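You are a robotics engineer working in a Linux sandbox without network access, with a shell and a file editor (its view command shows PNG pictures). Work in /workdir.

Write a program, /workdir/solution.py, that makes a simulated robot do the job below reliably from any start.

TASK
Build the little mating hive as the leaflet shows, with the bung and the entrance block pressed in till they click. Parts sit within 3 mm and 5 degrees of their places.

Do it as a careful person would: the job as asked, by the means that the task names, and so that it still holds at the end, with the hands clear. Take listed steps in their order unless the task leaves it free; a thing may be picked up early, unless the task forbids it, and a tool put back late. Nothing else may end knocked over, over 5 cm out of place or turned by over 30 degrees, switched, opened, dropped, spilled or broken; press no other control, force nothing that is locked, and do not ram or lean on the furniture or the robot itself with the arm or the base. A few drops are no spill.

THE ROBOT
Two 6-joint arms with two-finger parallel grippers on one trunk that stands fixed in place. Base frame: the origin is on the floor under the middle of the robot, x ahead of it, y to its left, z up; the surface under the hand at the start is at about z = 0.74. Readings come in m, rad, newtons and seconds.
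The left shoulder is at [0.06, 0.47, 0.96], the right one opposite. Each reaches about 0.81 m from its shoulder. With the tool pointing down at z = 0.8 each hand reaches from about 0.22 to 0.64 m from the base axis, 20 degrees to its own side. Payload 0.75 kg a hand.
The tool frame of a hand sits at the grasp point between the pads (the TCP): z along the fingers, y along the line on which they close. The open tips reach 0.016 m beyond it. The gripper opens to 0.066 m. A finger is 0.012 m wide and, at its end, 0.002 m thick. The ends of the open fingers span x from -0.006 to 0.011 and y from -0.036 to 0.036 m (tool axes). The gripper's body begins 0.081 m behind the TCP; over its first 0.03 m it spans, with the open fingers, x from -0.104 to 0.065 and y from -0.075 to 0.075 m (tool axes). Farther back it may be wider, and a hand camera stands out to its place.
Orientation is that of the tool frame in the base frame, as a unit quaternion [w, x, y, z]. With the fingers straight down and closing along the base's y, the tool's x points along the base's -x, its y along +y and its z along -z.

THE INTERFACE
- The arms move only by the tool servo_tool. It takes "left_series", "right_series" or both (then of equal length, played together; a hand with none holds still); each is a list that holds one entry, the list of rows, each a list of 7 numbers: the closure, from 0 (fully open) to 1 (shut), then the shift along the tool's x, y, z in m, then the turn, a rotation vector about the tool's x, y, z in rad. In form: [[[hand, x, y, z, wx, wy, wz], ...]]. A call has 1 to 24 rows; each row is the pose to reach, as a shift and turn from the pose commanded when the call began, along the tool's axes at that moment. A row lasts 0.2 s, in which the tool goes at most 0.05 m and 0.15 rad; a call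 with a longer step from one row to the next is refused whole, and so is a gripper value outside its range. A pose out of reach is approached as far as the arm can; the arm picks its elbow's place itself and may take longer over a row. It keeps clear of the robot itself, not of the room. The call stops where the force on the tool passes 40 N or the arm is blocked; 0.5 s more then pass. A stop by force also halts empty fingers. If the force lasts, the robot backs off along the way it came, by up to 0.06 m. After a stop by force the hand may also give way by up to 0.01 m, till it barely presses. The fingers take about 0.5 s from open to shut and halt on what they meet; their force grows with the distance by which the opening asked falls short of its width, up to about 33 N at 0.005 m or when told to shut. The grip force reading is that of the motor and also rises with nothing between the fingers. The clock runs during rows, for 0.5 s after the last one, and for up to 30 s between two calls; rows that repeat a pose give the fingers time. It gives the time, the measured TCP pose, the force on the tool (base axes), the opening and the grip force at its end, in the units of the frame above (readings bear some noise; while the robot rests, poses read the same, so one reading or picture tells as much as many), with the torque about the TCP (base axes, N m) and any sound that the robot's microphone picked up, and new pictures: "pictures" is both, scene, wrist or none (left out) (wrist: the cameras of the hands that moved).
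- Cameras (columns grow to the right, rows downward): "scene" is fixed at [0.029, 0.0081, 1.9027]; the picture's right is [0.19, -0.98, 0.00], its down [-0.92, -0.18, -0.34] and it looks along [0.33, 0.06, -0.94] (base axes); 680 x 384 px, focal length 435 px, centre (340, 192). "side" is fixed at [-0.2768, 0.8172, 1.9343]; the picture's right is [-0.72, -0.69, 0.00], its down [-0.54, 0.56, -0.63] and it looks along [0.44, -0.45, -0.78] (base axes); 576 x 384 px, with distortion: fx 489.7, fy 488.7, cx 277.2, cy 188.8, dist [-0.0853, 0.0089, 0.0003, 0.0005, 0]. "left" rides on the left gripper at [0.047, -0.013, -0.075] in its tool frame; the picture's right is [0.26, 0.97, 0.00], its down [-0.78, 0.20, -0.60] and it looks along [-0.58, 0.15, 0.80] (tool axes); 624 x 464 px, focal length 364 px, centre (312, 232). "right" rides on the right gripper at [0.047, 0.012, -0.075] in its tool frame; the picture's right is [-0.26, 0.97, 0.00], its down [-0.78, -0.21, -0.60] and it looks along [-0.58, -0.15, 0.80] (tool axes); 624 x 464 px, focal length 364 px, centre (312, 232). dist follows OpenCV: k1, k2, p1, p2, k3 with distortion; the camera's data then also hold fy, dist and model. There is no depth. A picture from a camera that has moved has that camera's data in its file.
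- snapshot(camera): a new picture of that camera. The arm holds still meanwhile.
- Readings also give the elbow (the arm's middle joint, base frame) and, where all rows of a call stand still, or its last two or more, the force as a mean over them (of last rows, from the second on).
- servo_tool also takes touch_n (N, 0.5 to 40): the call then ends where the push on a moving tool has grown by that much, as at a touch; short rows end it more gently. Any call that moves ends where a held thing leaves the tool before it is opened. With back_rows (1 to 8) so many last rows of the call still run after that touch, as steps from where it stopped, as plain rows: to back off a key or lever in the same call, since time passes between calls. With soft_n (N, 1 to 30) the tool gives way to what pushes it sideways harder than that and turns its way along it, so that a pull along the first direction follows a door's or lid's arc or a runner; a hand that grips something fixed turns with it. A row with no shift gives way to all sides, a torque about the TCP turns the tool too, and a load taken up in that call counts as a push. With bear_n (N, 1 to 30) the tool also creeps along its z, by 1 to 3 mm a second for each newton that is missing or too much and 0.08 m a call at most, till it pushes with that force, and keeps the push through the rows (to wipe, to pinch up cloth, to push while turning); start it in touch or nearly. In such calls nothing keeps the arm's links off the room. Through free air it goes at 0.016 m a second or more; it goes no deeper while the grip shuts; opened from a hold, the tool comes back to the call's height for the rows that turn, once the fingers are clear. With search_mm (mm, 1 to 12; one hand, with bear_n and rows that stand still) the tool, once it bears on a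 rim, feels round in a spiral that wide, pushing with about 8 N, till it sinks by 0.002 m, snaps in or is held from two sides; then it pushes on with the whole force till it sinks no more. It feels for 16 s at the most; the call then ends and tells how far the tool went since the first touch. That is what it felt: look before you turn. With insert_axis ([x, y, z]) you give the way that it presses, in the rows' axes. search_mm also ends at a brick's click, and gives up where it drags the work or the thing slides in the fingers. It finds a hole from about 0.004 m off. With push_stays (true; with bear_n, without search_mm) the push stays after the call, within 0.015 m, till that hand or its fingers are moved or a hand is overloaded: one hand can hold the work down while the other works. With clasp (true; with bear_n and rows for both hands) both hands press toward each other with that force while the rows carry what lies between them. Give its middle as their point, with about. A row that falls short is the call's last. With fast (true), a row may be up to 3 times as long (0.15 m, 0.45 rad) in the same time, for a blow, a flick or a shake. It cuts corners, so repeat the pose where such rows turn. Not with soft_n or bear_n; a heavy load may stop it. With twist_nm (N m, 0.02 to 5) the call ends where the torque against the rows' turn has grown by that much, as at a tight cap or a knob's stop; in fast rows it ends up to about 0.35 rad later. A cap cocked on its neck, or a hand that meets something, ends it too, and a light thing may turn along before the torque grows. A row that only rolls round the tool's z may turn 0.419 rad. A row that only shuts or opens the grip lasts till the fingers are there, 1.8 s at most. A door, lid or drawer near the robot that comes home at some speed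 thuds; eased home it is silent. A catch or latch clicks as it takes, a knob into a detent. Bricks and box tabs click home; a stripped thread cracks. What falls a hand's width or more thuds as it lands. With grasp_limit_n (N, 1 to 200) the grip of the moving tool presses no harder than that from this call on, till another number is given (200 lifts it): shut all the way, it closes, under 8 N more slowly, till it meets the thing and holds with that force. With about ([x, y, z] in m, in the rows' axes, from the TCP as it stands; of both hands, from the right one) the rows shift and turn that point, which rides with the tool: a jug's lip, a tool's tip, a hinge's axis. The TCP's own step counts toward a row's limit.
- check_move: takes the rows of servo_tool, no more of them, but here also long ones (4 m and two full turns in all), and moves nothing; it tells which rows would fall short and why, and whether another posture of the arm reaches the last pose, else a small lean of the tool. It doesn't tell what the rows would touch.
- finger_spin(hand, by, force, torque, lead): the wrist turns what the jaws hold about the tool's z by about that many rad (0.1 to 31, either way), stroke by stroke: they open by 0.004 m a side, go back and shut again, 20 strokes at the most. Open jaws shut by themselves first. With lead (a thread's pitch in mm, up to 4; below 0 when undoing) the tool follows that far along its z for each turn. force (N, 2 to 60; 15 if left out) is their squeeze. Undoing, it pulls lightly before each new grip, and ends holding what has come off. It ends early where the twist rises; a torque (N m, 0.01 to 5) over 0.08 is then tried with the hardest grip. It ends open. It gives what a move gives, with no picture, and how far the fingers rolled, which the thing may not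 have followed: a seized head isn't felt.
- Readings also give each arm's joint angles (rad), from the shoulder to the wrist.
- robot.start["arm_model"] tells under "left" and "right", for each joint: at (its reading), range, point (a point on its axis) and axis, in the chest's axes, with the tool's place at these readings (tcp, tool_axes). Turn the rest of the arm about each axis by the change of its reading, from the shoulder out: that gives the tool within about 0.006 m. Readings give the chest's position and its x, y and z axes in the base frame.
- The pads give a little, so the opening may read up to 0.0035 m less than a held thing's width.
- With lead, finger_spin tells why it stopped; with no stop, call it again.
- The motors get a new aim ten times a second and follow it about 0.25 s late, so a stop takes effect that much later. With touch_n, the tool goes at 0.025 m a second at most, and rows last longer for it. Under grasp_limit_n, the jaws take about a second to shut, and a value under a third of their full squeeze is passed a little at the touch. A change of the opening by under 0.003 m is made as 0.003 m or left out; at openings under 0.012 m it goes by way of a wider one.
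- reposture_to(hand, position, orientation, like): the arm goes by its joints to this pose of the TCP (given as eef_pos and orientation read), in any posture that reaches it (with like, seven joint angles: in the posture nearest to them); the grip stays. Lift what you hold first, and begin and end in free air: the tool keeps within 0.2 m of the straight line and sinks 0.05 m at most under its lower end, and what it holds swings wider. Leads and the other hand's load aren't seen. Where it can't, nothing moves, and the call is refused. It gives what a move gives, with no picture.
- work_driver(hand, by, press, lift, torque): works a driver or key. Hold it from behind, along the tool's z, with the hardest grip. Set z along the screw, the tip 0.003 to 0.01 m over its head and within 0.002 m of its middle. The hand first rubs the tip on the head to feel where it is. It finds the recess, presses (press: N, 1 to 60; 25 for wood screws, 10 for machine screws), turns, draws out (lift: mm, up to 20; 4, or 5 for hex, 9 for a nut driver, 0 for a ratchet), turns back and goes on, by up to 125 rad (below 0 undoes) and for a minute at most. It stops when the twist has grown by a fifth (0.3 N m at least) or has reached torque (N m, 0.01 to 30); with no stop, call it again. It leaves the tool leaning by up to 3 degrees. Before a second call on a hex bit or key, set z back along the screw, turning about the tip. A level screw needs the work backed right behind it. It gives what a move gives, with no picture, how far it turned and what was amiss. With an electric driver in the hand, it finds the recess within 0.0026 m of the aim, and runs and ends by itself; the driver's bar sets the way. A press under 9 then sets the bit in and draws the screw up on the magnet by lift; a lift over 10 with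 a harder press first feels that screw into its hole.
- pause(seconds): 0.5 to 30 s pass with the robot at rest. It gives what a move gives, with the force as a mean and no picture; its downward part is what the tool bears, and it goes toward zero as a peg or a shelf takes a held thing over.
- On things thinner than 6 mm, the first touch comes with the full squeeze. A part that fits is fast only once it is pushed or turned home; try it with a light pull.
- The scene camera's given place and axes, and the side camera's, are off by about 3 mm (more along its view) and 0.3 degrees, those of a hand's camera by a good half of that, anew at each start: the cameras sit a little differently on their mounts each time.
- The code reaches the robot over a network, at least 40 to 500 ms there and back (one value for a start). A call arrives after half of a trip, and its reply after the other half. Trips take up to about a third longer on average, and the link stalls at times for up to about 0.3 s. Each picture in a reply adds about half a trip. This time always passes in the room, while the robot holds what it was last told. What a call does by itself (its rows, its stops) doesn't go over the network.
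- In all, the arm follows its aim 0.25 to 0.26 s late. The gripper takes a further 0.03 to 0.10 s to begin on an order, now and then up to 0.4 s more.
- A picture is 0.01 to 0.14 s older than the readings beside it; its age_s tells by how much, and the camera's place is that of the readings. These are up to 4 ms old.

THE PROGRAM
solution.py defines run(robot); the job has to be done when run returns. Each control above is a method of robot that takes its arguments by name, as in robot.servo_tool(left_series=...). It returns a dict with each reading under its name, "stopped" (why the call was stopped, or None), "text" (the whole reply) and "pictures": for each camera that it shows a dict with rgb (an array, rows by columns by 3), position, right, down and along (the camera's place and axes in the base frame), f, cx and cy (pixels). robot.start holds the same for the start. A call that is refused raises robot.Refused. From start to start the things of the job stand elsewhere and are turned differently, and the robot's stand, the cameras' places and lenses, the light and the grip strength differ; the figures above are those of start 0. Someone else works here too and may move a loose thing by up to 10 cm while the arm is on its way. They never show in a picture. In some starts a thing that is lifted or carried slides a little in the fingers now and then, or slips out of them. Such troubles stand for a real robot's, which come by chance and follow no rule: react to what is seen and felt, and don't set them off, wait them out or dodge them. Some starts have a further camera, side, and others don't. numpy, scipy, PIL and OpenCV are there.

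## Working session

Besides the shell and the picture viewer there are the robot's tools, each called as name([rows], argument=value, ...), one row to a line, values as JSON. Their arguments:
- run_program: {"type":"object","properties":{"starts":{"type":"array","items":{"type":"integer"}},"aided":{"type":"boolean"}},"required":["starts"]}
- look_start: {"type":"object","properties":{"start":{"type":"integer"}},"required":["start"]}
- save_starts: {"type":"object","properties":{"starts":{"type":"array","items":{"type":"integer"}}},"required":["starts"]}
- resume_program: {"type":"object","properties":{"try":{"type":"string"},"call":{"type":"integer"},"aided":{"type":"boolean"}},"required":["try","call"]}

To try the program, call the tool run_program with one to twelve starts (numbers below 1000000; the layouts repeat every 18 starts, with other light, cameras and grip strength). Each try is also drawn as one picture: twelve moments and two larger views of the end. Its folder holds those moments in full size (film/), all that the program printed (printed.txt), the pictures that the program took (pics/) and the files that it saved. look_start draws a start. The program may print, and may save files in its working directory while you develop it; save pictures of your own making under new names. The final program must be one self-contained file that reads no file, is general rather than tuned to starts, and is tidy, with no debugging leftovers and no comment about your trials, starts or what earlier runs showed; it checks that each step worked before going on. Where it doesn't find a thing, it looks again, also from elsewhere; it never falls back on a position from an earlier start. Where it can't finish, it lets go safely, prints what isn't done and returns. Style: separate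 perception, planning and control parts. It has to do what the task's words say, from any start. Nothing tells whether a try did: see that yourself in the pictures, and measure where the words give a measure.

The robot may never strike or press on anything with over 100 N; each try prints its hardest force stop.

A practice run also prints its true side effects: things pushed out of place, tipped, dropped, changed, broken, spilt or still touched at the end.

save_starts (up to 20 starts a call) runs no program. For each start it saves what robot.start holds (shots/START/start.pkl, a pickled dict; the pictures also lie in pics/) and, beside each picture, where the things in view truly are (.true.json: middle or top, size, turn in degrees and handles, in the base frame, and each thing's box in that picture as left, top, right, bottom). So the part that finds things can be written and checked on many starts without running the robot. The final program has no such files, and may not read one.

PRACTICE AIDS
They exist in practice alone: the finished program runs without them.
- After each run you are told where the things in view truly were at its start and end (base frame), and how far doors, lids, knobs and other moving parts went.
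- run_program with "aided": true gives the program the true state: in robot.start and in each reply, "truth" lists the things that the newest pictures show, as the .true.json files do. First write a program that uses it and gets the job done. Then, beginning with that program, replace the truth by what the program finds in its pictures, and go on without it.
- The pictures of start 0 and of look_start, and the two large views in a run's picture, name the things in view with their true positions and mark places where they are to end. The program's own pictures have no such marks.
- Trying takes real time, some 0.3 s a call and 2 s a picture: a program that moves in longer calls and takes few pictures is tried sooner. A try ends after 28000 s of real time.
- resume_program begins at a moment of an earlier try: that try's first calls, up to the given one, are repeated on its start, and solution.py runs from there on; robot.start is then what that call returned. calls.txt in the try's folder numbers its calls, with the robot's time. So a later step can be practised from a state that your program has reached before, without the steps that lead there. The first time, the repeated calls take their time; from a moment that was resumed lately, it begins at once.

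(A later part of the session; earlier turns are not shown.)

```bash
cd /workdir; wc -l dev/src/*.py; cat dev/build.sh; cat dev/mk.sh; cat dev/src/50_control.py
```

```text
   104 dev/src/10_geometry.py
   252 dev/src/20_models.py
   440 dev/src/30_perception.py
   123 dev/src/35_survey.py
   131 dev/src/40_planning.py
   411 dev/src/45_plans.py
   197 dev/src/50_control.py
   235 dev/src/60_lookout.py
   173 dev/src/62_handling.py
   347 dev/src/64_fitting.py
   168 dev/src/66_job.py
  2581 total
#!/bin/bash
# usage: dev/build.sh [extra dev files...]  -> solution.py ; dev/sol.py is always the bare program
cd /workdir; cat dev/src/*.py > dev/sol.py; cat dev/sol.py "$@" > solution.py
#!/bin/bash
# usage: dev/mk.sh [runs/X/ckNNNN.pkl [STOP name]]  -> solution.py with hooks
cd /workdir; dev/build.sh dev/hooks.py
if [ -n "$1" ]; then echo "RESUME = '$(base64 -w0 $1)'" >> solution.py; fi
if [ -n "$2" ]; then echo "STOP = '$2'" >> solution.py; fi
python -m py_compile solution.py
# ============================================================ control

class Stopped(Trouble):
    """The robot ended a move early."""


class Arm:
    """Drives one arm along joint paths and makes up for the play in its joints.

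    A joint comes to rest short of its aim by `bias + play * direction`; both
    are learnt from the readings after each free move.
    """

    PLAY = np.array([0.002, 0.02, 0.009, 0.004, 0.004, 0.004])
    STIFFNESS = np.array([155, 260, 230, 80, 80, 20])

    def __init__(self, rig, hand):
        self.rig, self.world, self.hand, self.kin = rig, rig.world, hand, hand.kin
        self.closure = 0.0
        self.start_afresh()
        upright = self.kin.inverse(pose(DOWN[:3, :3], self.kin.forward(hand.q)[:3, 3]))
        if np.abs(upright - hand.q).max() < 0.1:
            self.aim = upright

    def start_afresh(self):
        """Takes the arm to be aimed at where it is, as it is after a stop."""
        self.aim, self.side = self.hand.q.copy(), np.zeros(6)
        self.lag = np.c_[np.zeros(6), self.PLAY]
        self.lag_doubt = np.array([np.diag([0.008, 0.25 * play]) ** 2 for play in self.PLAY])

    @property
    def q(self):
        return self.world.joints(self.hand)

    @property
    def pose(self):
        return self.world.pose(self.hand)

    def solve(self, poses):
        q = self.kin.inverse(poses)
        if np.isnan(q).any():
            raise Trouble(f'out of the {self.hand.name} arm\'s reach')
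        return q

    def aims(self, postures, step):
        """The joint aims, one for each row, that take the arm through true postures."""
        corners = np.vstack([self.q, postures])
        tools = self.kin.forward(corners)
        moves = [difference(b, a) for a, b in zip(tools[:-1], tools[1:])]
        rows = np.maximum([max(np.linalg.norm(m[:3]) / step, np.linalg.norm(m[3:]) / 0.12) for m in moves],
                          np.abs(np.diff(corners, axis=0) * [0.5, 0.5, 0.4, 0.4, 0.25, 0.2]).max(1) / step)
        marks = np.r_[0, np.cumsum(rows)]
        times = np.linspace(0, marks[-1], int(marks[-1]) + 2)
        path = np.stack([np.interp(times, marks, joint) for joint in corners.T], 1)
        aims, turned = [], path[0]
        for q in path[1:]:
            moving = np.abs(q - turned) > 0.0006
            self.side = np.where(moving, np.sign(q - turned), self.side)
            turned = np.where(moving, q, turned)
            aims.append(q - self.world.correction(self.hand) + self.lag[:, 0] + self.lag[:, 1] * self.side)
        return aims

    def learn(self, before):
        """Updates bias and play from where the joints have come to rest."""
        moved = self.hand.q - before
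        for j, (lag, doubt) in enumerate(zip(self.lag, self.lag_doubt)):
            doubt[0, 0] += 0.0008 ** 2 + 0.006 ** 2 * min(np.abs(moved).max(), 1)
            sense = np.array([1, self.side[j]])
            gain = doubt @ sense / (sense @ doubt @ sense + 0.0015 ** 2)
            lag += gain * (self.aim[j] - self.hand.q[j] - sense @ lag)
            doubt -= np.outer(gain, sense @ doubt)
            lag[1] = np.clip(lag[1], 0.3 * self.PLAY[j], 1.8 * self.PLAY[j])

    def follow(self, postures, step=0.03, free=True, rest=0):
        before = self.hand.q
        aims = self.aims(postures, step)
        self.rig.play({self: aims + aims[-1:] * rest})
        if free:
            self.learn(before)

    def straight(self, goal, step=0.015, free=True):
        self.follow(self.solve(line(self.pose, goal)), step, free)

    def travel(self, goal):
        """Goes to a posture by a clear way."""
        self.follow(Room(self.world, self.hand).route(self.q, goal, self.world.random), rest=2)

    def withdraw(self, posture):
        """Goes to a posture of rest, unless it is there."""
        if np.abs(self.q - posture).max() > 0.2:
            self.travel(posture)

    def error(self, goal, point=np.eye(4)):
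        """How far a frame that rides with the tool is from where the tool's goal puts it."""
        return difference(goal @ point, self.pose @ point)

    def settle(self, goal, within=0.001, point=np.eye(4), tries=5):
        """Corrects the pose till the readings agree with the goal."""
        for _ in range(tries):
            error = self.error(goal, point)
            if max(np.linalg.norm(error * [1, 1, 0.5, 0, 0, 0]), 0.08 * np.linalg.norm(error[3:])) < within:
                return
            self.follow(self.solve(goal[None]), 0.01)

    def lift(self, way, least=0.0, step=0.015):
        """Moves straight by a vector, or as far along it as the arm goes with ease."""
        q = self.kin.inverse(line(self.pose, shift(*way) @ self.pose, 0.005))
        count = np.argmin(np.r_[strain(q) < max(strain(self.q), 1) + 1.5, False])
        if count < len(q) * least / np.linalg.norm(way):
            raise Trouble(f'the {self.hand.name} hand cannot draw back')
        if count:
            self.follow(q[:count], step)

    def pushing(self, goal, force, point):
        """The aim that has a point on the tool push with a force while the tool is held at its goal."""
        q = self.solve(goal)
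        give = force @ self.kin.jacobian(q, (goal @ point)[:3, 3])[:3] / self.STIFFNESS
        bias, play = self.lag.T
        return q - self.world.correction(self.hand) + bias + give + 0.5 * np.clip(give, -play, play)

    def prepare(self, opening):
        """Sets the fingers' opening for the next move."""
        self.closure = float(np.clip(1 - opening / FULL_OPENING, 0, 1))

    def grip(self, opening, **options):
        self.prepare(opening)
        self.rig.play({self: [self.aim] * 2}, **options)


class Rig:
    """The robot: sends rows, keeps the world's readings up to date, takes pictures."""

    def __init__(self, robot, world):
        self.robot, self.world, self.heard = robot, world, ''
        self.read(robot.start)
        self.arms = {name: Arm(self, hand) for name, hand in world.hands.items()}
        for name in HANDS:
            self.picture(name, robot.start['pictures'].get(name))

    def read(self, reply):
        """Joint angles are read coarsely, so the finer reading of the TCP refines them."""
        weights = np.repeat([1 / 0.0001, 1 / 0.0006], 3)
        for name, hand in self.world.hands.items():
            q = np.delete(reply[name + '_joint angles'], 2)
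            axes = Rotation.from_quat(np.roll(reply[name + '_orientation'], -1)).as_matrix()
            gap = difference(pose(axes, reply[name + '_eef_pos']), hand.kin.forward(q))
            system = np.r_[hand.kin.jacobian(q) * weights[:, None], np.eye(6) / 0.0005]
            hand.q = q + np.linalg.lstsq(system, np.r_[gap * weights, np.zeros(6)], rcond=None)[0]
            hand.opening, hand.force = reply[name + '_width'], reply[name + '_ft_force']
        self.heard += str(reply.get('heard', ''))

    def play(self, aims, **options):
        """Sends joint aims for one or both arms as rows of tool poses."""
        length = max(map(len, aims.values()))
        joints = np.stack([[arm.aim] + rows + rows[-1:] * (length - len(rows)) for arm, rows in aims.items()], 1)
        path = []
        for a, b in zip(joints[:-1], joints[1:]):
            moves = np.array([difference(arm.kin.forward(v), arm.kin.forward(u)) for arm, u, v in zip(aims, a, b)])
            parts = (np.linalg.norm(moves.reshape(-1, 2, 3), axis=2) / [0.045, 0.13]).max()
            path += list(np.linspace(a, b, int(parts) + 2)[1:])
        for rows in np.array_split(path, len(path) // 23 + 1):
            series = {}
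            for k, arm in enumerate(aims):
                steps = inverse(arm.kin.forward(arm.aim)) @ arm.kin.forward(rows[:, k])
                series[arm.hand.name + '_series'] = [[[arm.closure] + to_vector(s).tolist() for s in steps]]
            try:
                reply = self.robot.servo_tool(**series, **options)
            except self.robot.Refused as refusal:
                raise Trouble(f'the robot has refused a move: {refusal}') from refusal
            self.read(reply)
            halted = False
            for k, arm in enumerate(aims):
                arm.aim = rows[-1, k]
                if reply['stopped'] or f'{arm.hand.name} hand out of reach' in reply['text']:
                    arm.start_afresh()
                    halted = True
            if halted:
                raise Stopped(reply['stopped'] or 'a move has fallen short')

    def relax(self, arms):
        """Takes the push off some arms: aims them at where they are."""
        for arm in arms:
            arm.side = np.zeros(6)
        self.play({arm: [arm.hand.q + arm.lag[:, 0]] for arm in arms})

    def picture(self, camera, data=None):
        if data is None:
            data = self.robot.snapshot(camera=camera)['pictures'][camera]
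        hand = self.world.hands.get(camera)
        picture = Picture(data, hand)
        if hand:
            if hand.camera is None:
                hand.camera, hand.lens = inverse(hand.kin.forward(hand.q)) @ picture.given, Lens(data)
            self.world.age(hand)
        return picture
```

```bash
cd /workdir; cat dev/src/40_planning.py; cat dev/hooks.py
```

```text
# ============================================================ planning

class Trouble(Exception):
    """A step didn't go as planned; it may be tried again."""


PARKED = np.array([-0.9, -0.6, 2.2, 0.0, 1.5, 0.0])
READY = np.array([0.1, -0.75, 2.1, 0.0, 1.6, 0.0])


def box_distance(points, boxes):
    """The distance from each point to the nearest box, below zero inside one."""
    beyond = np.abs(points[..., None, :] - boxes.mean(2)) - np.diff(boxes)[..., 0] / 2
    outside = np.sqrt((np.maximum(beyond, 0) ** 2).sum(-1))
    return (outside + np.minimum(beyond.max(-1), 0)).min(-1)


def arm_boxes(hand, q, opening):
    """An arm as obstacles: each is the way from the base into a frame, and boxes in that frame."""
    frames = hand.kin.frames(q)
    link = np.array([[(-0.045, 0.045), (-0.05, 0.05), (-0.03, 0.33)]])
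    return [(inverse(frames[1]), link + [[(0, 0.05), (0, 0), (0, 0)]]),
            (inverse(frames[3]), link), (inverse(frames[6]), gripper_boxes(opening))]


class Room:
    """What one arm has to keep clear of."""

    FAR = 0.05

    def __init__(self, world, hand, skip=(), opening=None, held=None, other_arm=True):
        self.kin = hand.kin
        riders = world.riders(hand)
        if held is None:
            held = [(thing, world.relative(thing, hand)) for thing in riders]
        self.points = np.concatenate([skin(gripper_boxes(hand.opening if opening is None else opening))]
                                     + [apply(at, thing.shape.skin) for thing, at in held])
        self.obstacles = [(np.eye(4), ROBOT_BOXES)] + [(np.eye(4), box[None]) for box in world.keep_out]
        for thing in world.known():
            if thing not in riders and thing not in skip:
                self.add(thing, world.pose(thing))
        if other_arm:
            other = world.other(hand)
            self.add_arm(other, world.joints(other), other.opening)

    def add(self, thing, at):
        self.obstacles.append((inverse(at), thing.shape.bulk))

    def add_arm(self, hand, q, opening):
        self.obstacles += arm_boxes(hand, q, opening)

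    def clearance(self, q):
        """The gap to the nearest obstacle for each posture, FAR at the most."""
        frames = self.kin.frames(np.atleast_2d(q))
        forearm = apply(frames[3], [(0, 0, z) for z in np.linspace(0, 0.3, 7)])
        points = np.concatenate([apply(frames[6], self.points), forearm], 1)
        girth = np.r_[np.zeros(len(self.points)), np.full(7, 0.05)]
        gaps = np.minimum(points[..., 2] - TABLE - girth, self.FAR)
        cloud = np.array(list(itertools.product(*zip(points.min((0, 1)), points.max((0, 1))))))
        for back, boxes in self.obstacles:
            low, high, corners = boxes[..., 0].min(0), boxes[..., 1].max(0), apply(back, cloud)
            if (corners.min(0) > high + 2 * self.FAR).any() or (corners.max(0) < low - 2 * self.FAR).any():
                continue
            local = apply(back, points)
            reach = (self.FAR + girth)[:, None]
            i, j = np.nonzero(((local > low - reach) & (local < high + reach)).all(-1))
            gaps[i, j] = np.minimum(gaps[i, j], box_distance(local[i, j], boxes) - girth[j])
        return gaps.min(1)

    def tool_clearance(self, tools):
        """The gap for each tool pose; none at all where the arm doesn't reach."""
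        q = self.kin.inverse(tools)
        gaps, reached = np.full(q.shape[:-1], -1.0), ~np.isnan(q[..., 0])
        if reached.any():
            gaps[reached] = self.clearance(q[reached])
        return gaps

    def route(self, start, goal, random):
        """A clear way between two postures, as a list of postures."""
        ends = self.clearance([start, goal])
        raised = [np.clip(q + np.array([0, -1, 0.4, 0, 0.6, 0]) * back, self.kin.LOW, self.kin.HIGH)
                  for q in (start, goal) for back in (0.2, 0.45, 0.8)]
        lifted = [self.kin.inverse(shift(z=z) @ self.kin.forward(q))
                  for q in (start, goal) for z in (0.04, 0.1)]
        nodes = [start, goal] + raised + [q for q in lifted if not np.isnan(q[0])]
        for margin in (0.03, 0.02, 0.012):
            way = self._search(np.array(nodes), ends, margin)
            if way:
                return way
            share = random.uniform(-0.1, 1.1, (12, 6))
            nodes += list(np.clip(raised[1] + share * (raised[4] - raised[1]) + random.normal(0, 0.25, (12, 6)),
                                  self.kin.LOW + 0.2, self.kin.HIGH - 0.05))
        raise Trouble('no clear way for the arm')

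    def _search(self, nodes, ends, margin):
        """A* over straight joint moves. Close to its ends a way may be as tight as they are."""
        nodes = nodes[np.r_[True, True, self.clearance(nodes[2:]) > min(margin, ends.min())]]
        lengths = np.linalg.norm((nodes[:, None] - nodes) * JOINT_REACH, axis=2) + 0.03
        queue, done = [(0.0, 0.0, [0])], set()
        while queue:
            _, cost, way = heapq.heappop(queue)
            last = way[-1]
            if last in done:
                continue
            if len(way) > 1:
                q = np.linspace(nodes[way[-2]], nodes[last], int(lengths[way[-2], last] / 0.02) + 3)
                away = np.linalg.norm((q[:, None] - nodes[:2]) * JOINT_REACH, axis=2)
                needed = np.minimum(margin, (ends - 0.003 + 0.15 * away).min(1))
                if any((self.clearance(q[k::3]) < needed[k::3]).any() for k in range(3)):
                    continue
            if last == 1:
                return list(nodes[way[1:]])
            done.add(last)
            for k in set(range(len(nodes))) - done:
                total = cost + lengths[last, k]
                heapq.heappush(queue, (total + lengths[k, 1], total, way + [k]))
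        return None


JOINT_REACH = np.array([0.5, 0.5, 0.4, 0.25, 0.25, 0.12])


def strain(q):
    """How awkward a posture is: a stretched elbow, a straight wrist, a joint near its end."""
    cost = (6 * np.maximum(1.25 - q[..., 2], 0) ** 2 + 40 * np.maximum(0.8 - q[..., 2], 0) ** 2
            + 30 * np.maximum(0.45 - q[..., 4], 0) ** 2 + 30 * np.maximum(q[..., 4] - 1.9, 0) ** 2
            + 30 * np.maximum(q[..., 2] - 2.7, 0) ** 2 + 30 * np.maximum(np.abs(q[..., 5]) - 2.6, 0) ** 2
            + np.maximum(np.abs(q[..., 3]) - 1.3, 0) ** 2)
    return np.where(np.isnan(cost), np.inf, cost)


# ---------------------------------------------------------------- dev hooks
import sys, types, pickle, io, base64, traceback, time, zlib
np.set_printoptions(suppress=True, linewidth=200, precision=1)
_m = types.ModuleType('sol'); sys.modules['sol'] = _m
for _k, _v in list(globals().items()):
    if isinstance(_v, type) and _v.__module__ == World.__module__ and _k != 'World': _v.__module__ = 'sol'; setattr(_m, _k, _v)
World.__module__ = 'sol'; _m.World = World
D = types.SimpleNamespace(n=0, t=0, log=open('log.txt', 'w'), rec=[], job=None, depth=0, report='', quiet=False)
def log(*a): print('%d %.0fs' % (D.n, D.t), ' ' * D.depth, *a, file=D.log, flush=True)
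class Spy:
    def __init__(s, robot): s.r = robot; s.start = robot.start; s.Refused = robot.Refused
    def __getattr__(s, name):
        def call(**k):
            D.n += 1
            r = getattr(s.r, name)(**k); D.t = r.get('time', D.t)
            if name != 'snapshot':
                rec = {a: b for a, b in r.items() if a not in ('pictures', 'truth', 'text')}; rec['n'] = D.n; rec['opts'] = {a: b for a, b in k.items() if 'series' not in a}
                rec['moved'] = [h for h in HANDS if h + '_series' in k]; D.rec.append(rec)
                extra = [l for l in r['text'].split('\n') if not l.startswith(('time', 'left_', 'right_', 'chest', 'truth'))]
                extra = [l for l in extra if l.strip() and 'joints allow' not in l and 'stops so far' not in l]
                if r['stopped'] or extra: log('!!', extra, *[(h, r[h + '_eef_pos'], r[h + '_ft_force'], r[h + '_width']) for h in rec['moved'] if r['stopped']])
            return r
        return call
_play = Rig.play
def play(s, aims, **o):
    try: _play(s, aims, **o)
    finally:
        for h, a in s.arms.items(): D.rec[-1][h + '_aim'] = a.aim.copy(); D.rec[-1][h + '_q'] = a.hand.q.copy(); D.rec[-1][h + '_side'] = a.side.copy(); D.rec[-1][h + '_lag'] = a.lag.copy()
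Rig.play = play
def overlay(w, pic, things):
    im = np.clip(pic.rgb * 1.2, 0, 255).astype('u1'); C = w.camera(pic)
    for t in things:
        m, h, o = w.outline(t, pic, w.x)
        for a, b in zip(pic.project(C, m - h * .6)[0], pic.project(C, m + h * .6)[0]): cv2.line(im, tuple((a * 16).astype(int)), tuple((b * 16).astype(int)), (0, 255, 255), 1, cv2.LINE_AA, 4)
    return im[..., ::-1]
_picture = Rig.picture
def picture(s, camera, data=None):
    p = _picture(s, camera, data); p.n = D.n; return p
Rig.picture = picture
_conv = World._convinces
def conv(w, things, m, needed):
    hits, weight, number, step = m.hits, m.trace.weight, m.trace.number, m.step
    D.report = f'{hits @ weight / weight.sum():.2f} chi {step @ step:.0f}/{len(step)} ' + ' '.join(f'{things[k].name[:2]}{m.share(number == k, 0):.2f}x{(number == k).sum()}' for k in np.unique(number) if (number == k).sum() > 15 or k == 0)
    if len(m.trace.pictures) > 1: D.report += ' |' + ''.join(f' {m.share(m.trace.shot == k, 0):.2f}x{(m.trace.shot == k).sum()}' for k in range(2))
    return _conv(w, things, m, needed)
World._convinces = conv
_fit = World.fit
def fit(w, things, pictures, *a, **k):
    D.report = 'unseen'; m = _fit(w, things, pictures, *a, **k)
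    if D.report == 'told': return m
    log(('s-' if D.quiet else '') + ('fit' if m else 'FAIL'), things[0].name, [p.n for p in pictures], D.report, '=%.0f' % m if D.quiet else '')
    D.report = 'told'
    for p in pictures:
        if not D.quiet and (m or getattr(p, 'drawn', 0) == 0):
            p.drawn = 1; cv2.imwrite('o%04d.jpg' % p.n, overlay(w, p, w.known()), [1, 85])
            if not m and p is pictures[0]: open('w%04d.pkl' % p.n, 'wb').write(dumps(w))
    return m
World.fit = fit
_search = World.search
def search(w, things, pictures, *a, **k):
    D.quiet = True
    try: m = _search(w, things, pictures, *a, **k)
    finally: D.quiet = False
    for p in pictures:
        if m: cv2.imwrite('o%04d.jpg' % p.n, overlay(w, p, w.known()), [1, 85])
    return m
World.search = search
def where(T): return '%.0f %.0f %.0f' % (*T[:2, 3] * 1e3, np.degrees(yaw_of(T))) if T is not None else None
_detect = Lookout.detect
def detect(s, survey, thing, around=None, *a):
    r = _detect(s, survey, thing, around, *a); d = around is not None and r[1] is not None and np.linalg.norm((r[1] - around)[:2, 3]) * 1e3
    D.dets = getattr(D, 'dets', []) + ['%s %.2f %s' % (thing.name, r[0], '~%.0f/%.0f' % (d, np.degrees(wrap(yaw_of(r[1]) - yaw_of(around)))) if d and d < 15 else '@' + str(where(r[1])))]
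    if not getattr(D, 'batch', 0): log('det', *D.dets); D.dets = []
    return r
Lookout.detect = detect
_glance = Lookout.glance
def glance(s):
    D.batch = 1; old = {t: s.world.pose(t) for t in s.world.lying()}
    try: _glance(s)
    finally: D.batch = 0; log('glance', ', '.join(getattr(D, 'dets', []))); D.dets = []
    for t, T in old.items():
        if not np.allclose(T, s.world.pose(t)): log('!! MOVED', t.name, where(T), '->', where(s.world.pose(t)))
Lookout.glance = glance
def traced(cls, *names):
    for name in names:
        def wrap_(f, name=name):
            def g(s, *a, **k):
                log(name, *[getattr(x, 'name', None) or x.hand.name for x in a if isinstance(x, (Thing, Arm))], *[x for x in a if isinstance(x, (str, float))]); D.depth += 1
                try: return f(s, *a, **k)
                except Trouble as e:
                    if not getattr(e, 'told', 0): e.told = 1; log('TROUBLE in', name, e)
                    raise
                finally: D.depth -= 1
            return g
        setattr(cls, name, wrap_(getattr(cls, name)))
traced(Handling, 'pick', 'set_down', 'pass_on'); traced(Job, 'park_part', 'drag', 'build', 'recover', 'bring_floor'); traced(Lookout, 'sight', 'hunt', 'find_fallen', 'calibrate')
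_close = Handling.take_hold
def take_hold(s, arm, thing, grip, *a):
    e = to_vector(inverse(grip @ PAD) @ s.world.relative(arm.hand, thing) @ PAD) * 1e3
    try: _close(s, arm, thing, grip, *a)
    finally: log('close err', e, 'lean %.0f' % np.degrees(np.arccos(-grip[2, 2])), 'pad', (grip @ PAD)[:3, 3] * 1e3, 'q', (arm.q * 100).round().astype(int), 'width %.1f' % (arm.hand.opening * 1e3))
Handling.take_hold = take_hold
_held = Handling.check_held
def check_held(s, thing, pictures):
    a = s.world.relative(thing, thing.parent); _held(s, thing, pictures); b = s.world.relative(thing, thing.parent)
    v = to_vector(inverse(PAD) @ b @ inverse(a) @ PAD) * 1e3
    if max(np.linalg.norm(v[:3]), np.linalg.norm(v[3:]) / 20) > 1: log('held moved', v, 'w %.1f' % (thing.parent.opening * 1e3))
Handling.check_held = check_held
_look = Fitting.look
def look(s, *a, **k):
    r = _look(s, *a, **k); log('offset', s.offset() * 1e3); return r
Fitting.look = look
class Pk(pickle.Pickler):
    def persistent_id(s, o):
        if isinstance(o, Spy): return 'robot'
        if isinstance(o, Floorplan): return 'plan'
        if isinstance(o, Shape): return next(k for k, v in SHAPES.items() if v is o)
def dumps(o): b = io.BytesIO(); Pk(b).dump(o); return zlib.compress(b.getvalue())
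def loads(b, robot=None):
    u = pickle.Unpickler(io.BytesIO(zlib.decompress(b))); u.persistent_load = lambda k: robot if k == 'robot' else None if k == 'plan' else SHAPES[k]; return u.load()
def checkpoint(tag):
    open('ck%04d.pkl' % D.n, 'wb').write(dumps((D.n, D.job, tag))); log('CHECKPOINT', tag)
    pickle.dump(D.rec, open('rec.pkl', 'wb'))
_build = Job.build
def build(s, thing):
    checkpoint(thing.name); _build(s, thing)
    w = s.world; log('DONE', thing.name, to_vector(inverse(PLACES[thing.name]) @ w.relative(thing, s.floor))[:3] * 1e3, 'misfit %.2f' % misfit(thing, w.relative(thing, s.floor)), 'hive', where(w.pose(s.floor)),
        *(['feeder', w.relative(w['feeder'], s.floor)[:3, 3] * 1e3] if thing.name in ('excluder', 'frame 4') else []))
Job.build = build
_bring = Job.bring_floor
def bring(s): checkpoint('floor'); _bring(s); log('STATION', where(s.world.pose(s.floor)), '%.1f' % s.station_cost)
Job.bring_floor = bring
_recover = Job.recover
def recover(s, thoroughly): checkpoint('recover'); _recover(s, thoroughly)
Job.recover = recover
_press = PressFitting.press
def press(s, *a):
    n = len(D.rec); _press(s, *a); R = s.world.pose(s.floor)[:3, :3]
    log('press', ' | '.join('%s %s%s' % ((np.array(c['left_eef_pos']) - D.rec[n - 1]['left_eef_pos']) @ R @ s.WAY * 1e3 // .1 / 10, np.round([c['left_ft_force'] @ R @ s.WAY, c['right_ft_force'] @ R @ s.WAY]).astype(int), c.get('heard') or '') for c in D.rec[n:]))
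PressFitting.press = press
traced(Fitting, 'offer', 'release', 'turn_back'); traced(PressFitting, 'push_home'); traced(BlockFitting, 'set_brace', 'start_in')
RESUME = None
_run = run
def run(robot):
    spy = Spy(robot)
    try:
        if RESUME:
            D.n, job, tag = loads(base64.b64decode(RESUME), spy); D.job = job; job.rig.read(robot.start); job.plan = Floorplan(job.world)
            if globals().get('PATCH'): PATCH(job)
            for t in job.world.things.values():
                for k, v in vars(Thing(t.name, t.kind, t.states)).items(): vars(t).setdefault(k, v)
            try:
                if tag == 'recover': job.recover(False)
                if not job.station_cost: job.attempt(job.bring_floor)
                for _ in range(17):
                    if job.to_do() and job.to_do()[0].name != STOP: job.attempt(job.build, job.to_do()[0])
            except Trouble as e: print('Stopping', e)
            job.finish()
        else:
            init = Job.__init__
            def grab(s, r): init(s, r); D.job = s
            Job.__init__ = grab; _run(spy)
    except Exception: log('CRASH', traceback.format_exc()); print(D.n, traceback.format_exc()[-400:])
    log('END cpu %.0f' % time.process_time(), [t.name for t in D.job.to_do()]); checkpoint('end')
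STOP = None
```

```bash
cd /workdir; cat dev/src/62_handling.py dev/src/66_job.py
```

```text
class Unseen(Trouble):
    """The fingers hold a part, but the cameras cannot tell how."""


class Handling:
    """Takes parts up, passes them on and sets them down."""

    def __init__(self, rig, lookout):
        self.rig, self.world, self.lookout = rig, rig.world, lookout

    def reach(self, arm, thing, tool, opening, look):
        """Brings the open fingers round a thing, checking on it from just above."""
        back = shift(z=-0.045)
        arm.prepare(opening)
        arm.travel(arm.solve(self.world.pose(thing) @ tool @ back))
        for _ in range(3):
            look()
            off = np.linalg.norm(arm.error(self.world.pose(thing) @ tool @ back)[:3])
            if off > 0.03:
                raise Trouble(f'the {thing.name} has moved')
            if off < 0.005:
                break
            arm.straight(self.world.pose(thing) @ tool @ back)
        goal = self.world.pose(thing) @ tool
        arm.straight(goal @ shift(z=-0.03), 0.01)
        arm.settle(goal @ shift(z=-0.03), 0.0015, tries=2)
        arm.straight(goal, 0.01)
        arm.settle(goal, 0.0015, tries=2)

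    def reach_down(self, arm, thing, tool):
        """Reaches for a thing that stands on the table or on another."""
        def look():
            if not self.lookout.confirm(thing, [self.rig.picture(arm.hand.name)]):
                raise Trouble(f'the {thing.name} is not under the hand')

        self.reach(arm, thing, tool, GRIPS[thing.kind].opening, look)

    @staticmethod
    def shut_on(arm, thing, limit=200):
        width = GRIPS[thing.kind].width
        arm.grip(0, grasp_limit_n=limit)
        if not width - 0.0045 < arm.hand.opening < width + (0.003 if limit == 200 else 0.012):
            raise Trouble(f'the fingers have missed the {thing.name}')

    def take_hold(self, arm, thing, grip, limit=200):
        """Shuts the fingers and takes the thing to be held in the given grip."""
        self.shut_on(arm, thing, limit)
        off = to_vector(inverse(grip @ PAD) @ self.world.relative(arm.hand, thing) @ PAD) * [1, 0, 1, 0, 1, 0]
        pad = grip @ PAD @ from_vector(off)
        self.world.put(thing, arm.hand, PAD @ inverse(pad), GRIPPED * (1 if limit == 200 else 2), pad)

    def loosen(self, thing, share):
        """Allows for a held part having moved in the fingers."""
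        self.world.doubt(thing, GRIPPED * share, self.world.relative(thing.parent, thing) @ PAD)

    @staticmethod
    def has_slipped(thing):
        return thing.parent.opening < GRIPS[thing.kind].width - 0.0045

    def check_held(self, thing, pictures):
        """Finds how a part sits in the fingers now."""
        world, hand = self.world, thing.parent
        if self.has_slipped(thing):
            raise Trouble(f'the {thing.name} has slipped from the fingers')
        held, spread = world.relative(thing, hand), GRIPPED * [3, 1, 3, 1.5, 3, 1.5]
        guesses = PAD @ turn(1, np.array([0, -0.15, 0.15, -0.35, 0.35])) @ inverse(PAD) @ held
        for unanimous in (True, False)[:len(pictures)]:
            if (world.fit([thing], pictures, unanimous=unanimous)
                    or world.search([thing], pictures, hand, guesses, spread, inverse(held) @ PAD, unanimous=unanimous)):
                return
        if not world.fit([thing], pictures, 0.6):
            raise Unseen(f'the {thing.name} is not seen in the fingers')

    def ease_out(self, arm, thing, tool, grip):
        """Lifts a part with the hand tipped: the grip stays light till the part has swung into line."""
        at, slotted, clear = self.world.pose(thing), thing.parent is self.world['rack'], arm.pose[2, 3] + 0.026
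        self.take_hold(arm, thing, grip, 10)
        if slotted:
            pad, wrist = (grip @ PAD)[:3, 3], arm.kin.HAND + PAD[2, 3]
            foot, lean = shift(*pad[:2]), to_vector(tool @ inverse(grip)) * [0, 0, 0, 1, 1, 1]
            leaning = shift(z=0.012) @ foot @ from_vector(lean * wrist / (wrist + pad[2])) @ inverse(foot)
            arm.straight(at @ leaning @ grip, 0.003, free=False)
        arm.lift((0.016 if slotted else 0.028) * self.world.pose(thing)[:3, 2], 0.004, 0.008)
        for _ in range(2):
            if arm.pose[2, 3] < clear - 0.003:
                arm.lift([0, 0, clear + 0.002 - arm.pose[2, 3]], step=0.008)
        arm.grip(0, grasp_limit_n=200)

    def pick(self, arm, thing, number, tool):
        """Lifts a part clear of its support, in the grip of this number."""
        world, grip = self.world, GRIPS[thing.kind].tools[number]
        self.reach_down(arm, thing, tool)
        rise = 0.03 if thing.parent is None else 0.14 if thing.parent.kind == 'floor' else 0.11
        if thing.parent is world['rack']:
            for wall in set(world.riders(thing.parent)) - {thing}:
                world.doubt(wall, JOLTED)
        if np.allclose(tool, grip):
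            self.take_hold(arm, thing, grip)
            arm.lift([0, 0, 0.028], 0.015, 0.008)
        else:
            self.ease_out(arm, thing, tool, grip)
        arm.lift((rise - 0.028) * world.pose(thing)[:3, 2])
        self.check_held(thing, [self.rig.picture(arm.hand.name)])

    def let_go(self, arm, thing, support, at, spread, gap=0.012):
        """Opens the fingers, leaves the thing on its support, and draws back."""
        self.world.put(thing, support, at, spread)
        with contextlib.suppress(Stopped):
            self.rig.relax([arm])
        arm.grip(GRIPS[thing.kind].width + gap)
        arm.lift(-0.05 * arm.pose[:3, 2], 0.03)

    def set_down(self, arm, thing, at):
        def tool(rise):
            return shift(z=rise) @ at @ self.world.relative(arm.hand, thing)

        arm.travel(arm.solve(tool(0.035)))
        with contextlib.suppress(Unseen):
            self.check_held(thing, [self.rig.picture(arm.hand.name)])
        with contextlib.suppress(Stopped):
            arm.straight(tool(0.008), 0.01)
            arm.straight(tool(-0.003), 0.005, free=False)
        now = self.world.pose(thing)
        self.let_go(arm, thing, None, shift(*now[:2, 3], at[2, 3]) @ turn(2, yaw_of(now)), 0.5 * LYING)

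    def pass_on(self, thing):
        """The right hand gives the part that it holds to the left."""
        world, grips = self.world, GRIPS[thing.kind]
        left, right = self.rig.arms.values()
        held = world.relative(right.hand, thing)
        costs, poses = meeting_costs(world, thing, [grips.nearest(held)])
        room = Room(world, right.hand, other_arm=False)
        for _, k, i in cheapest(costs):
            if room.tool_clearance(poses[i] @ held) > 0.025:
                break
        else:
            raise Trouble(f'no place to pass the {thing.name} on')
        self.make_way(left, right, right.solve(poses[i] @ held))
        right.travel(right.solve(poses[i] @ held))
        self.loosen(thing, 0.5)
        self.reach(left, thing, grips.tools[k], grips.opening,
                   lambda: self.check_held(thing, [self.rig.picture(name) for name in HANDS]))
        self.take_hold(left, thing, grips.tools[k])
        self.loosen(thing, 1)
        right.grip(grips.opening + 0.01)
        right.lift(-0.06 * right.pose[:3, 2], 0.03)

    def make_way(self, arm, mover, posture):
        """Draws an arm back if the other one needs its place."""
        room = Room(self.world, arm.hand)
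        room.add_arm(mover.hand, posture, mover.hand.opening)
        for thing in self.world.riders(mover.hand):
            room.add(thing, mover.kin.forward(posture) @ self.world.relative(thing, mover.hand))
        if room.clearance(arm.q)[0] < 0.04:
            arm.travel(READY)

    def get_clear(self, arm):
        """Takes a hand away from whatever it was at, and notes if it has lost its part."""
        world = self.world
        for thing in world.riders(arm.hand):
            arm.grip(0, grasp_limit_n=200)
            if self.has_slipped(thing):
                world.forget(thing)
            else:
                self.loosen(thing, 1)
                foot = apply(world.pose(thing), thing.shape.skin)[:, 2].min()
                return arm.lift([0, 0, max(TABLE + 0.155 - foot, 0.01)], step=0.01)
        arm.grip(arm.hand.opening + 0.01)
        room = Room(world, arm.hand)
        if room.clearance(arm.q)[0] < 0.02:
            arm.lift(plan_retreat(room, arm.pose))


class Job:
    """Goes through the leaflet. Each step starts from what is known, so it can be taken up again."""

    PASSED_ON = ('excluder', 'frame', 'roof')
    TRIES = 6

    def __init__(self, robot):
        self.world = World()
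        self.rig = Rig(robot, self.world)
        self.left, self.right = self.rig.arms.values()
        self.lookout = Lookout(self.rig)
        self.handling = Handling(self.rig, self.lookout)
        self.floor = self.world['floor']
        self.plan, self.station_cost = Floorplan(self.world), 0.0

    def is_done(self, thing):
        if thing.kind in ('block', 'bung'):
            return thing.clicked and thing.parent is self.floor
        return thing.parent is self.floor and misfit(thing, self.world.relative(thing, self.floor)) < 1

    def to_do(self):
        return [self.world[name] for name in PLACES if not self.is_done(self.world[name])]

    def park_part(self, thing, way):
        """Sets a part down out of the floor's way, where the left hand can take it as it needs to."""
        arm = self.rig.arms[plan_parking(self.world, thing, way)[0].name]
        self.lookout.locate(thing, arm)
        hand, number, tool, at = plan_parking(self.world, thing, way)
        if hand is arm.hand:
            self.handling.pick(arm, thing, number, tool)
            self.handling.set_down(arm, thing, at)

    def put_back(self):
        """Sets down whatever the hands hold."""
        for arm in self.rig.arms.values():
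            for thing in self.world.riders(arm.hand):
                self.handling.set_down(arm, thing, plan_setting_down(self.world, thing))

    def drag(self, way):
        """Draws the floor some way over the table, by one of its posts."""
        world, arm, floor = self.world, self.left, self.floor
        self.lookout.clear_for(arm)
        tool, poses = plan_stroke(world, way)
        self.handling.reach_down(arm, floor, tool)
        self.handling.shut_on(arm, floor)
        start, held = world.pose(floor), world.relative(floor, arm.hand)
        corners = np.r_[start[None], poses] @ inverse(held)
        with contextlib.suppress(Stopped):
            arm.follow(arm.solve(np.concatenate([line(a, b) for a, b in zip(corners, corners[1:])])), 0.008, False, 3)
        at = arm.pose @ held
        at = on_table(*at[:2, 3], yaw_of(at))
        self.handling.let_go(arm, floor, None, at, LYING, FULL_OPENING)
        self.lookout.view_thing(arm, floor)
        post = shift(*(tool @ PAD)[:2, 3])
        lag = np.sign(wrap(yaw_of(start) - yaw_of(at))) * np.radians([4, 12, -4, 20, 28, -12])
        guesses = at @ post @ turn(2, lag) @ inverse(post)
        if not world.search(self.lookout.group(floor), [self.rig.picture('left')], None, guesses, LYING, post):
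            self.lookout.locate(floor, arm)

    def bring_floor(self):
        """Clears the way and draws the floor to its station."""
        world = self.world
        self.put_back()
        for name in self.plan.MOVABLE:
            if world[name].local is None:
                self.lookout.find_fallen(world[name])
        for _ in range(16):
            self.lookout.glance()
            way, gain = self.plan.plan()
            arrived = gain < 0.45
            if arrived:
                way = world.pose(self.floor)[None]
            in_way = [thing for thing in self.plan.movable() if is_in_way(world, thing, way, 0 if arrived else 0.014)
                      or not arrived and is_awkward(world, thing, way[-1])]
            if in_way:
                self.park_part(in_way[0], way)
            elif arrived:
                break
            else:
                self.drag(way)
        self.station_cost = self.plan.work_cost(world.pose(self.floor))

    def take(self, thing):
        """Picks a part up: with the left hand if it can take it as its place asks, or else with the right."""
        world, station = self.world, self.world.pose(self.floor)
        for _ in range(3):
            if thing.parent is None and thing.kind not in self.PASSED_ON and is_awkward(world, thing, station):
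                self.park_part(thing, station[None])
        onward = {self.left: fitting_costs(self.left.kin, thing, station)}
        if thing.kind in self.PASSED_ON:
            onward[self.right] = meeting_costs(world, thing, slice(None))[0].min((1, 2)) + 0.3 * GRIPS[thing.kind].costs
        arm = min(onward, key=lambda arm: (picking_costs(world, arm.hand, thing)[0] + onward[arm]).min())
        self.lookout.locate(thing, arm)
        costs, tools = picking_costs(world, arm.hand, thing)
        for number, in cheapest(costs + onward[arm], 1):
            return self.handling.pick(arm, thing, number, tools[number])
        raise Trouble(f'the {thing.name} cannot be reached')

    def build(self, thing):
        """Gets a part from wherever it is into its place."""
        world = self.world
        if thing.local is None:
            self.lookout.find_fallen(thing)
        if self.is_done(thing):
            return
        if thing.parent is self.left.hand and thing.name not in SLOTS and is_cramped(world, thing):
            self.put_back()
        method = {'block': BlockFitting, 'bung': BungFitting}.get(thing.kind, Fitting)
        sticks = thing.parent is self.floor and method is not Fitting and method(self, thing).has_entered()
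        if not (isinstance(thing.parent, Hand) or sticks):
            self.lookout.glance()
            is_open = world['crown'].parent is not self.floor
            if is_open and self.plan.work_cost(world.pose(self.floor)) > self.station_cost + 2:
                self.bring_floor()
            self.take(thing)
        if thing.parent is self.right.hand:
            self.handling.pass_on(thing)
        method(self, thing).fit()
        if not self.is_done(thing):
            raise Trouble(f'the {thing.name} is not in its place')

    def recover(self, thoroughly):
        """Gets the hands clear after trouble and, if asked, looks over the whole table again."""
        arms = sorted(self.rig.arms.values(), key=lambda arm: len(self.world.riders(arm.hand)))
        for arm in arms:
            with contextlib.suppress(Trouble):
                self.handling.get_clear(arm)
        for arm in 2 * arms:
            with contextlib.suppress(Trouble):
                arm.withdraw(READY)
        if thoroughly and self.floor.local is not None:
            with contextlib.suppress(Trouble):
                self.lookout.park()
                self.lookout.glance()
                self.lookout.calibrate(0.15)

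    def attempt(self, step, *arguments):
        for count in range(self.TRIES):
            try:
                return step(*arguments)
            except Trouble as trouble:
                print(f'{trouble}.')
                self.recover(thoroughly=count % 2 == 1)
        raise Trouble('it has been tried often enough')

    def work(self):
        self.attempt(self.lookout.first_survey)
        self.attempt(self.bring_floor)
        for _ in range(len(LEAFLET) + 3):
            if self.to_do():
                self.attempt(self.build, self.to_do()[0])

    def finish(self):
        """Leaves the hands empty and clear, and tells how the job stands."""
        for step in (self.put_back, self.lookout.park):
            with contextlib.suppress(Trouble):
                step()
        left_over = ', '.join(thing.name for thing in self.to_do())
        print(f'Not done: {left_over}.' if left_over else 'The hive is built.')


def run(robot):
    job = Job(robot)
    try:
        job.work()
    except Trouble as trouble:
        print(f'Stopping: {trouble}.')
    job.finish()
```

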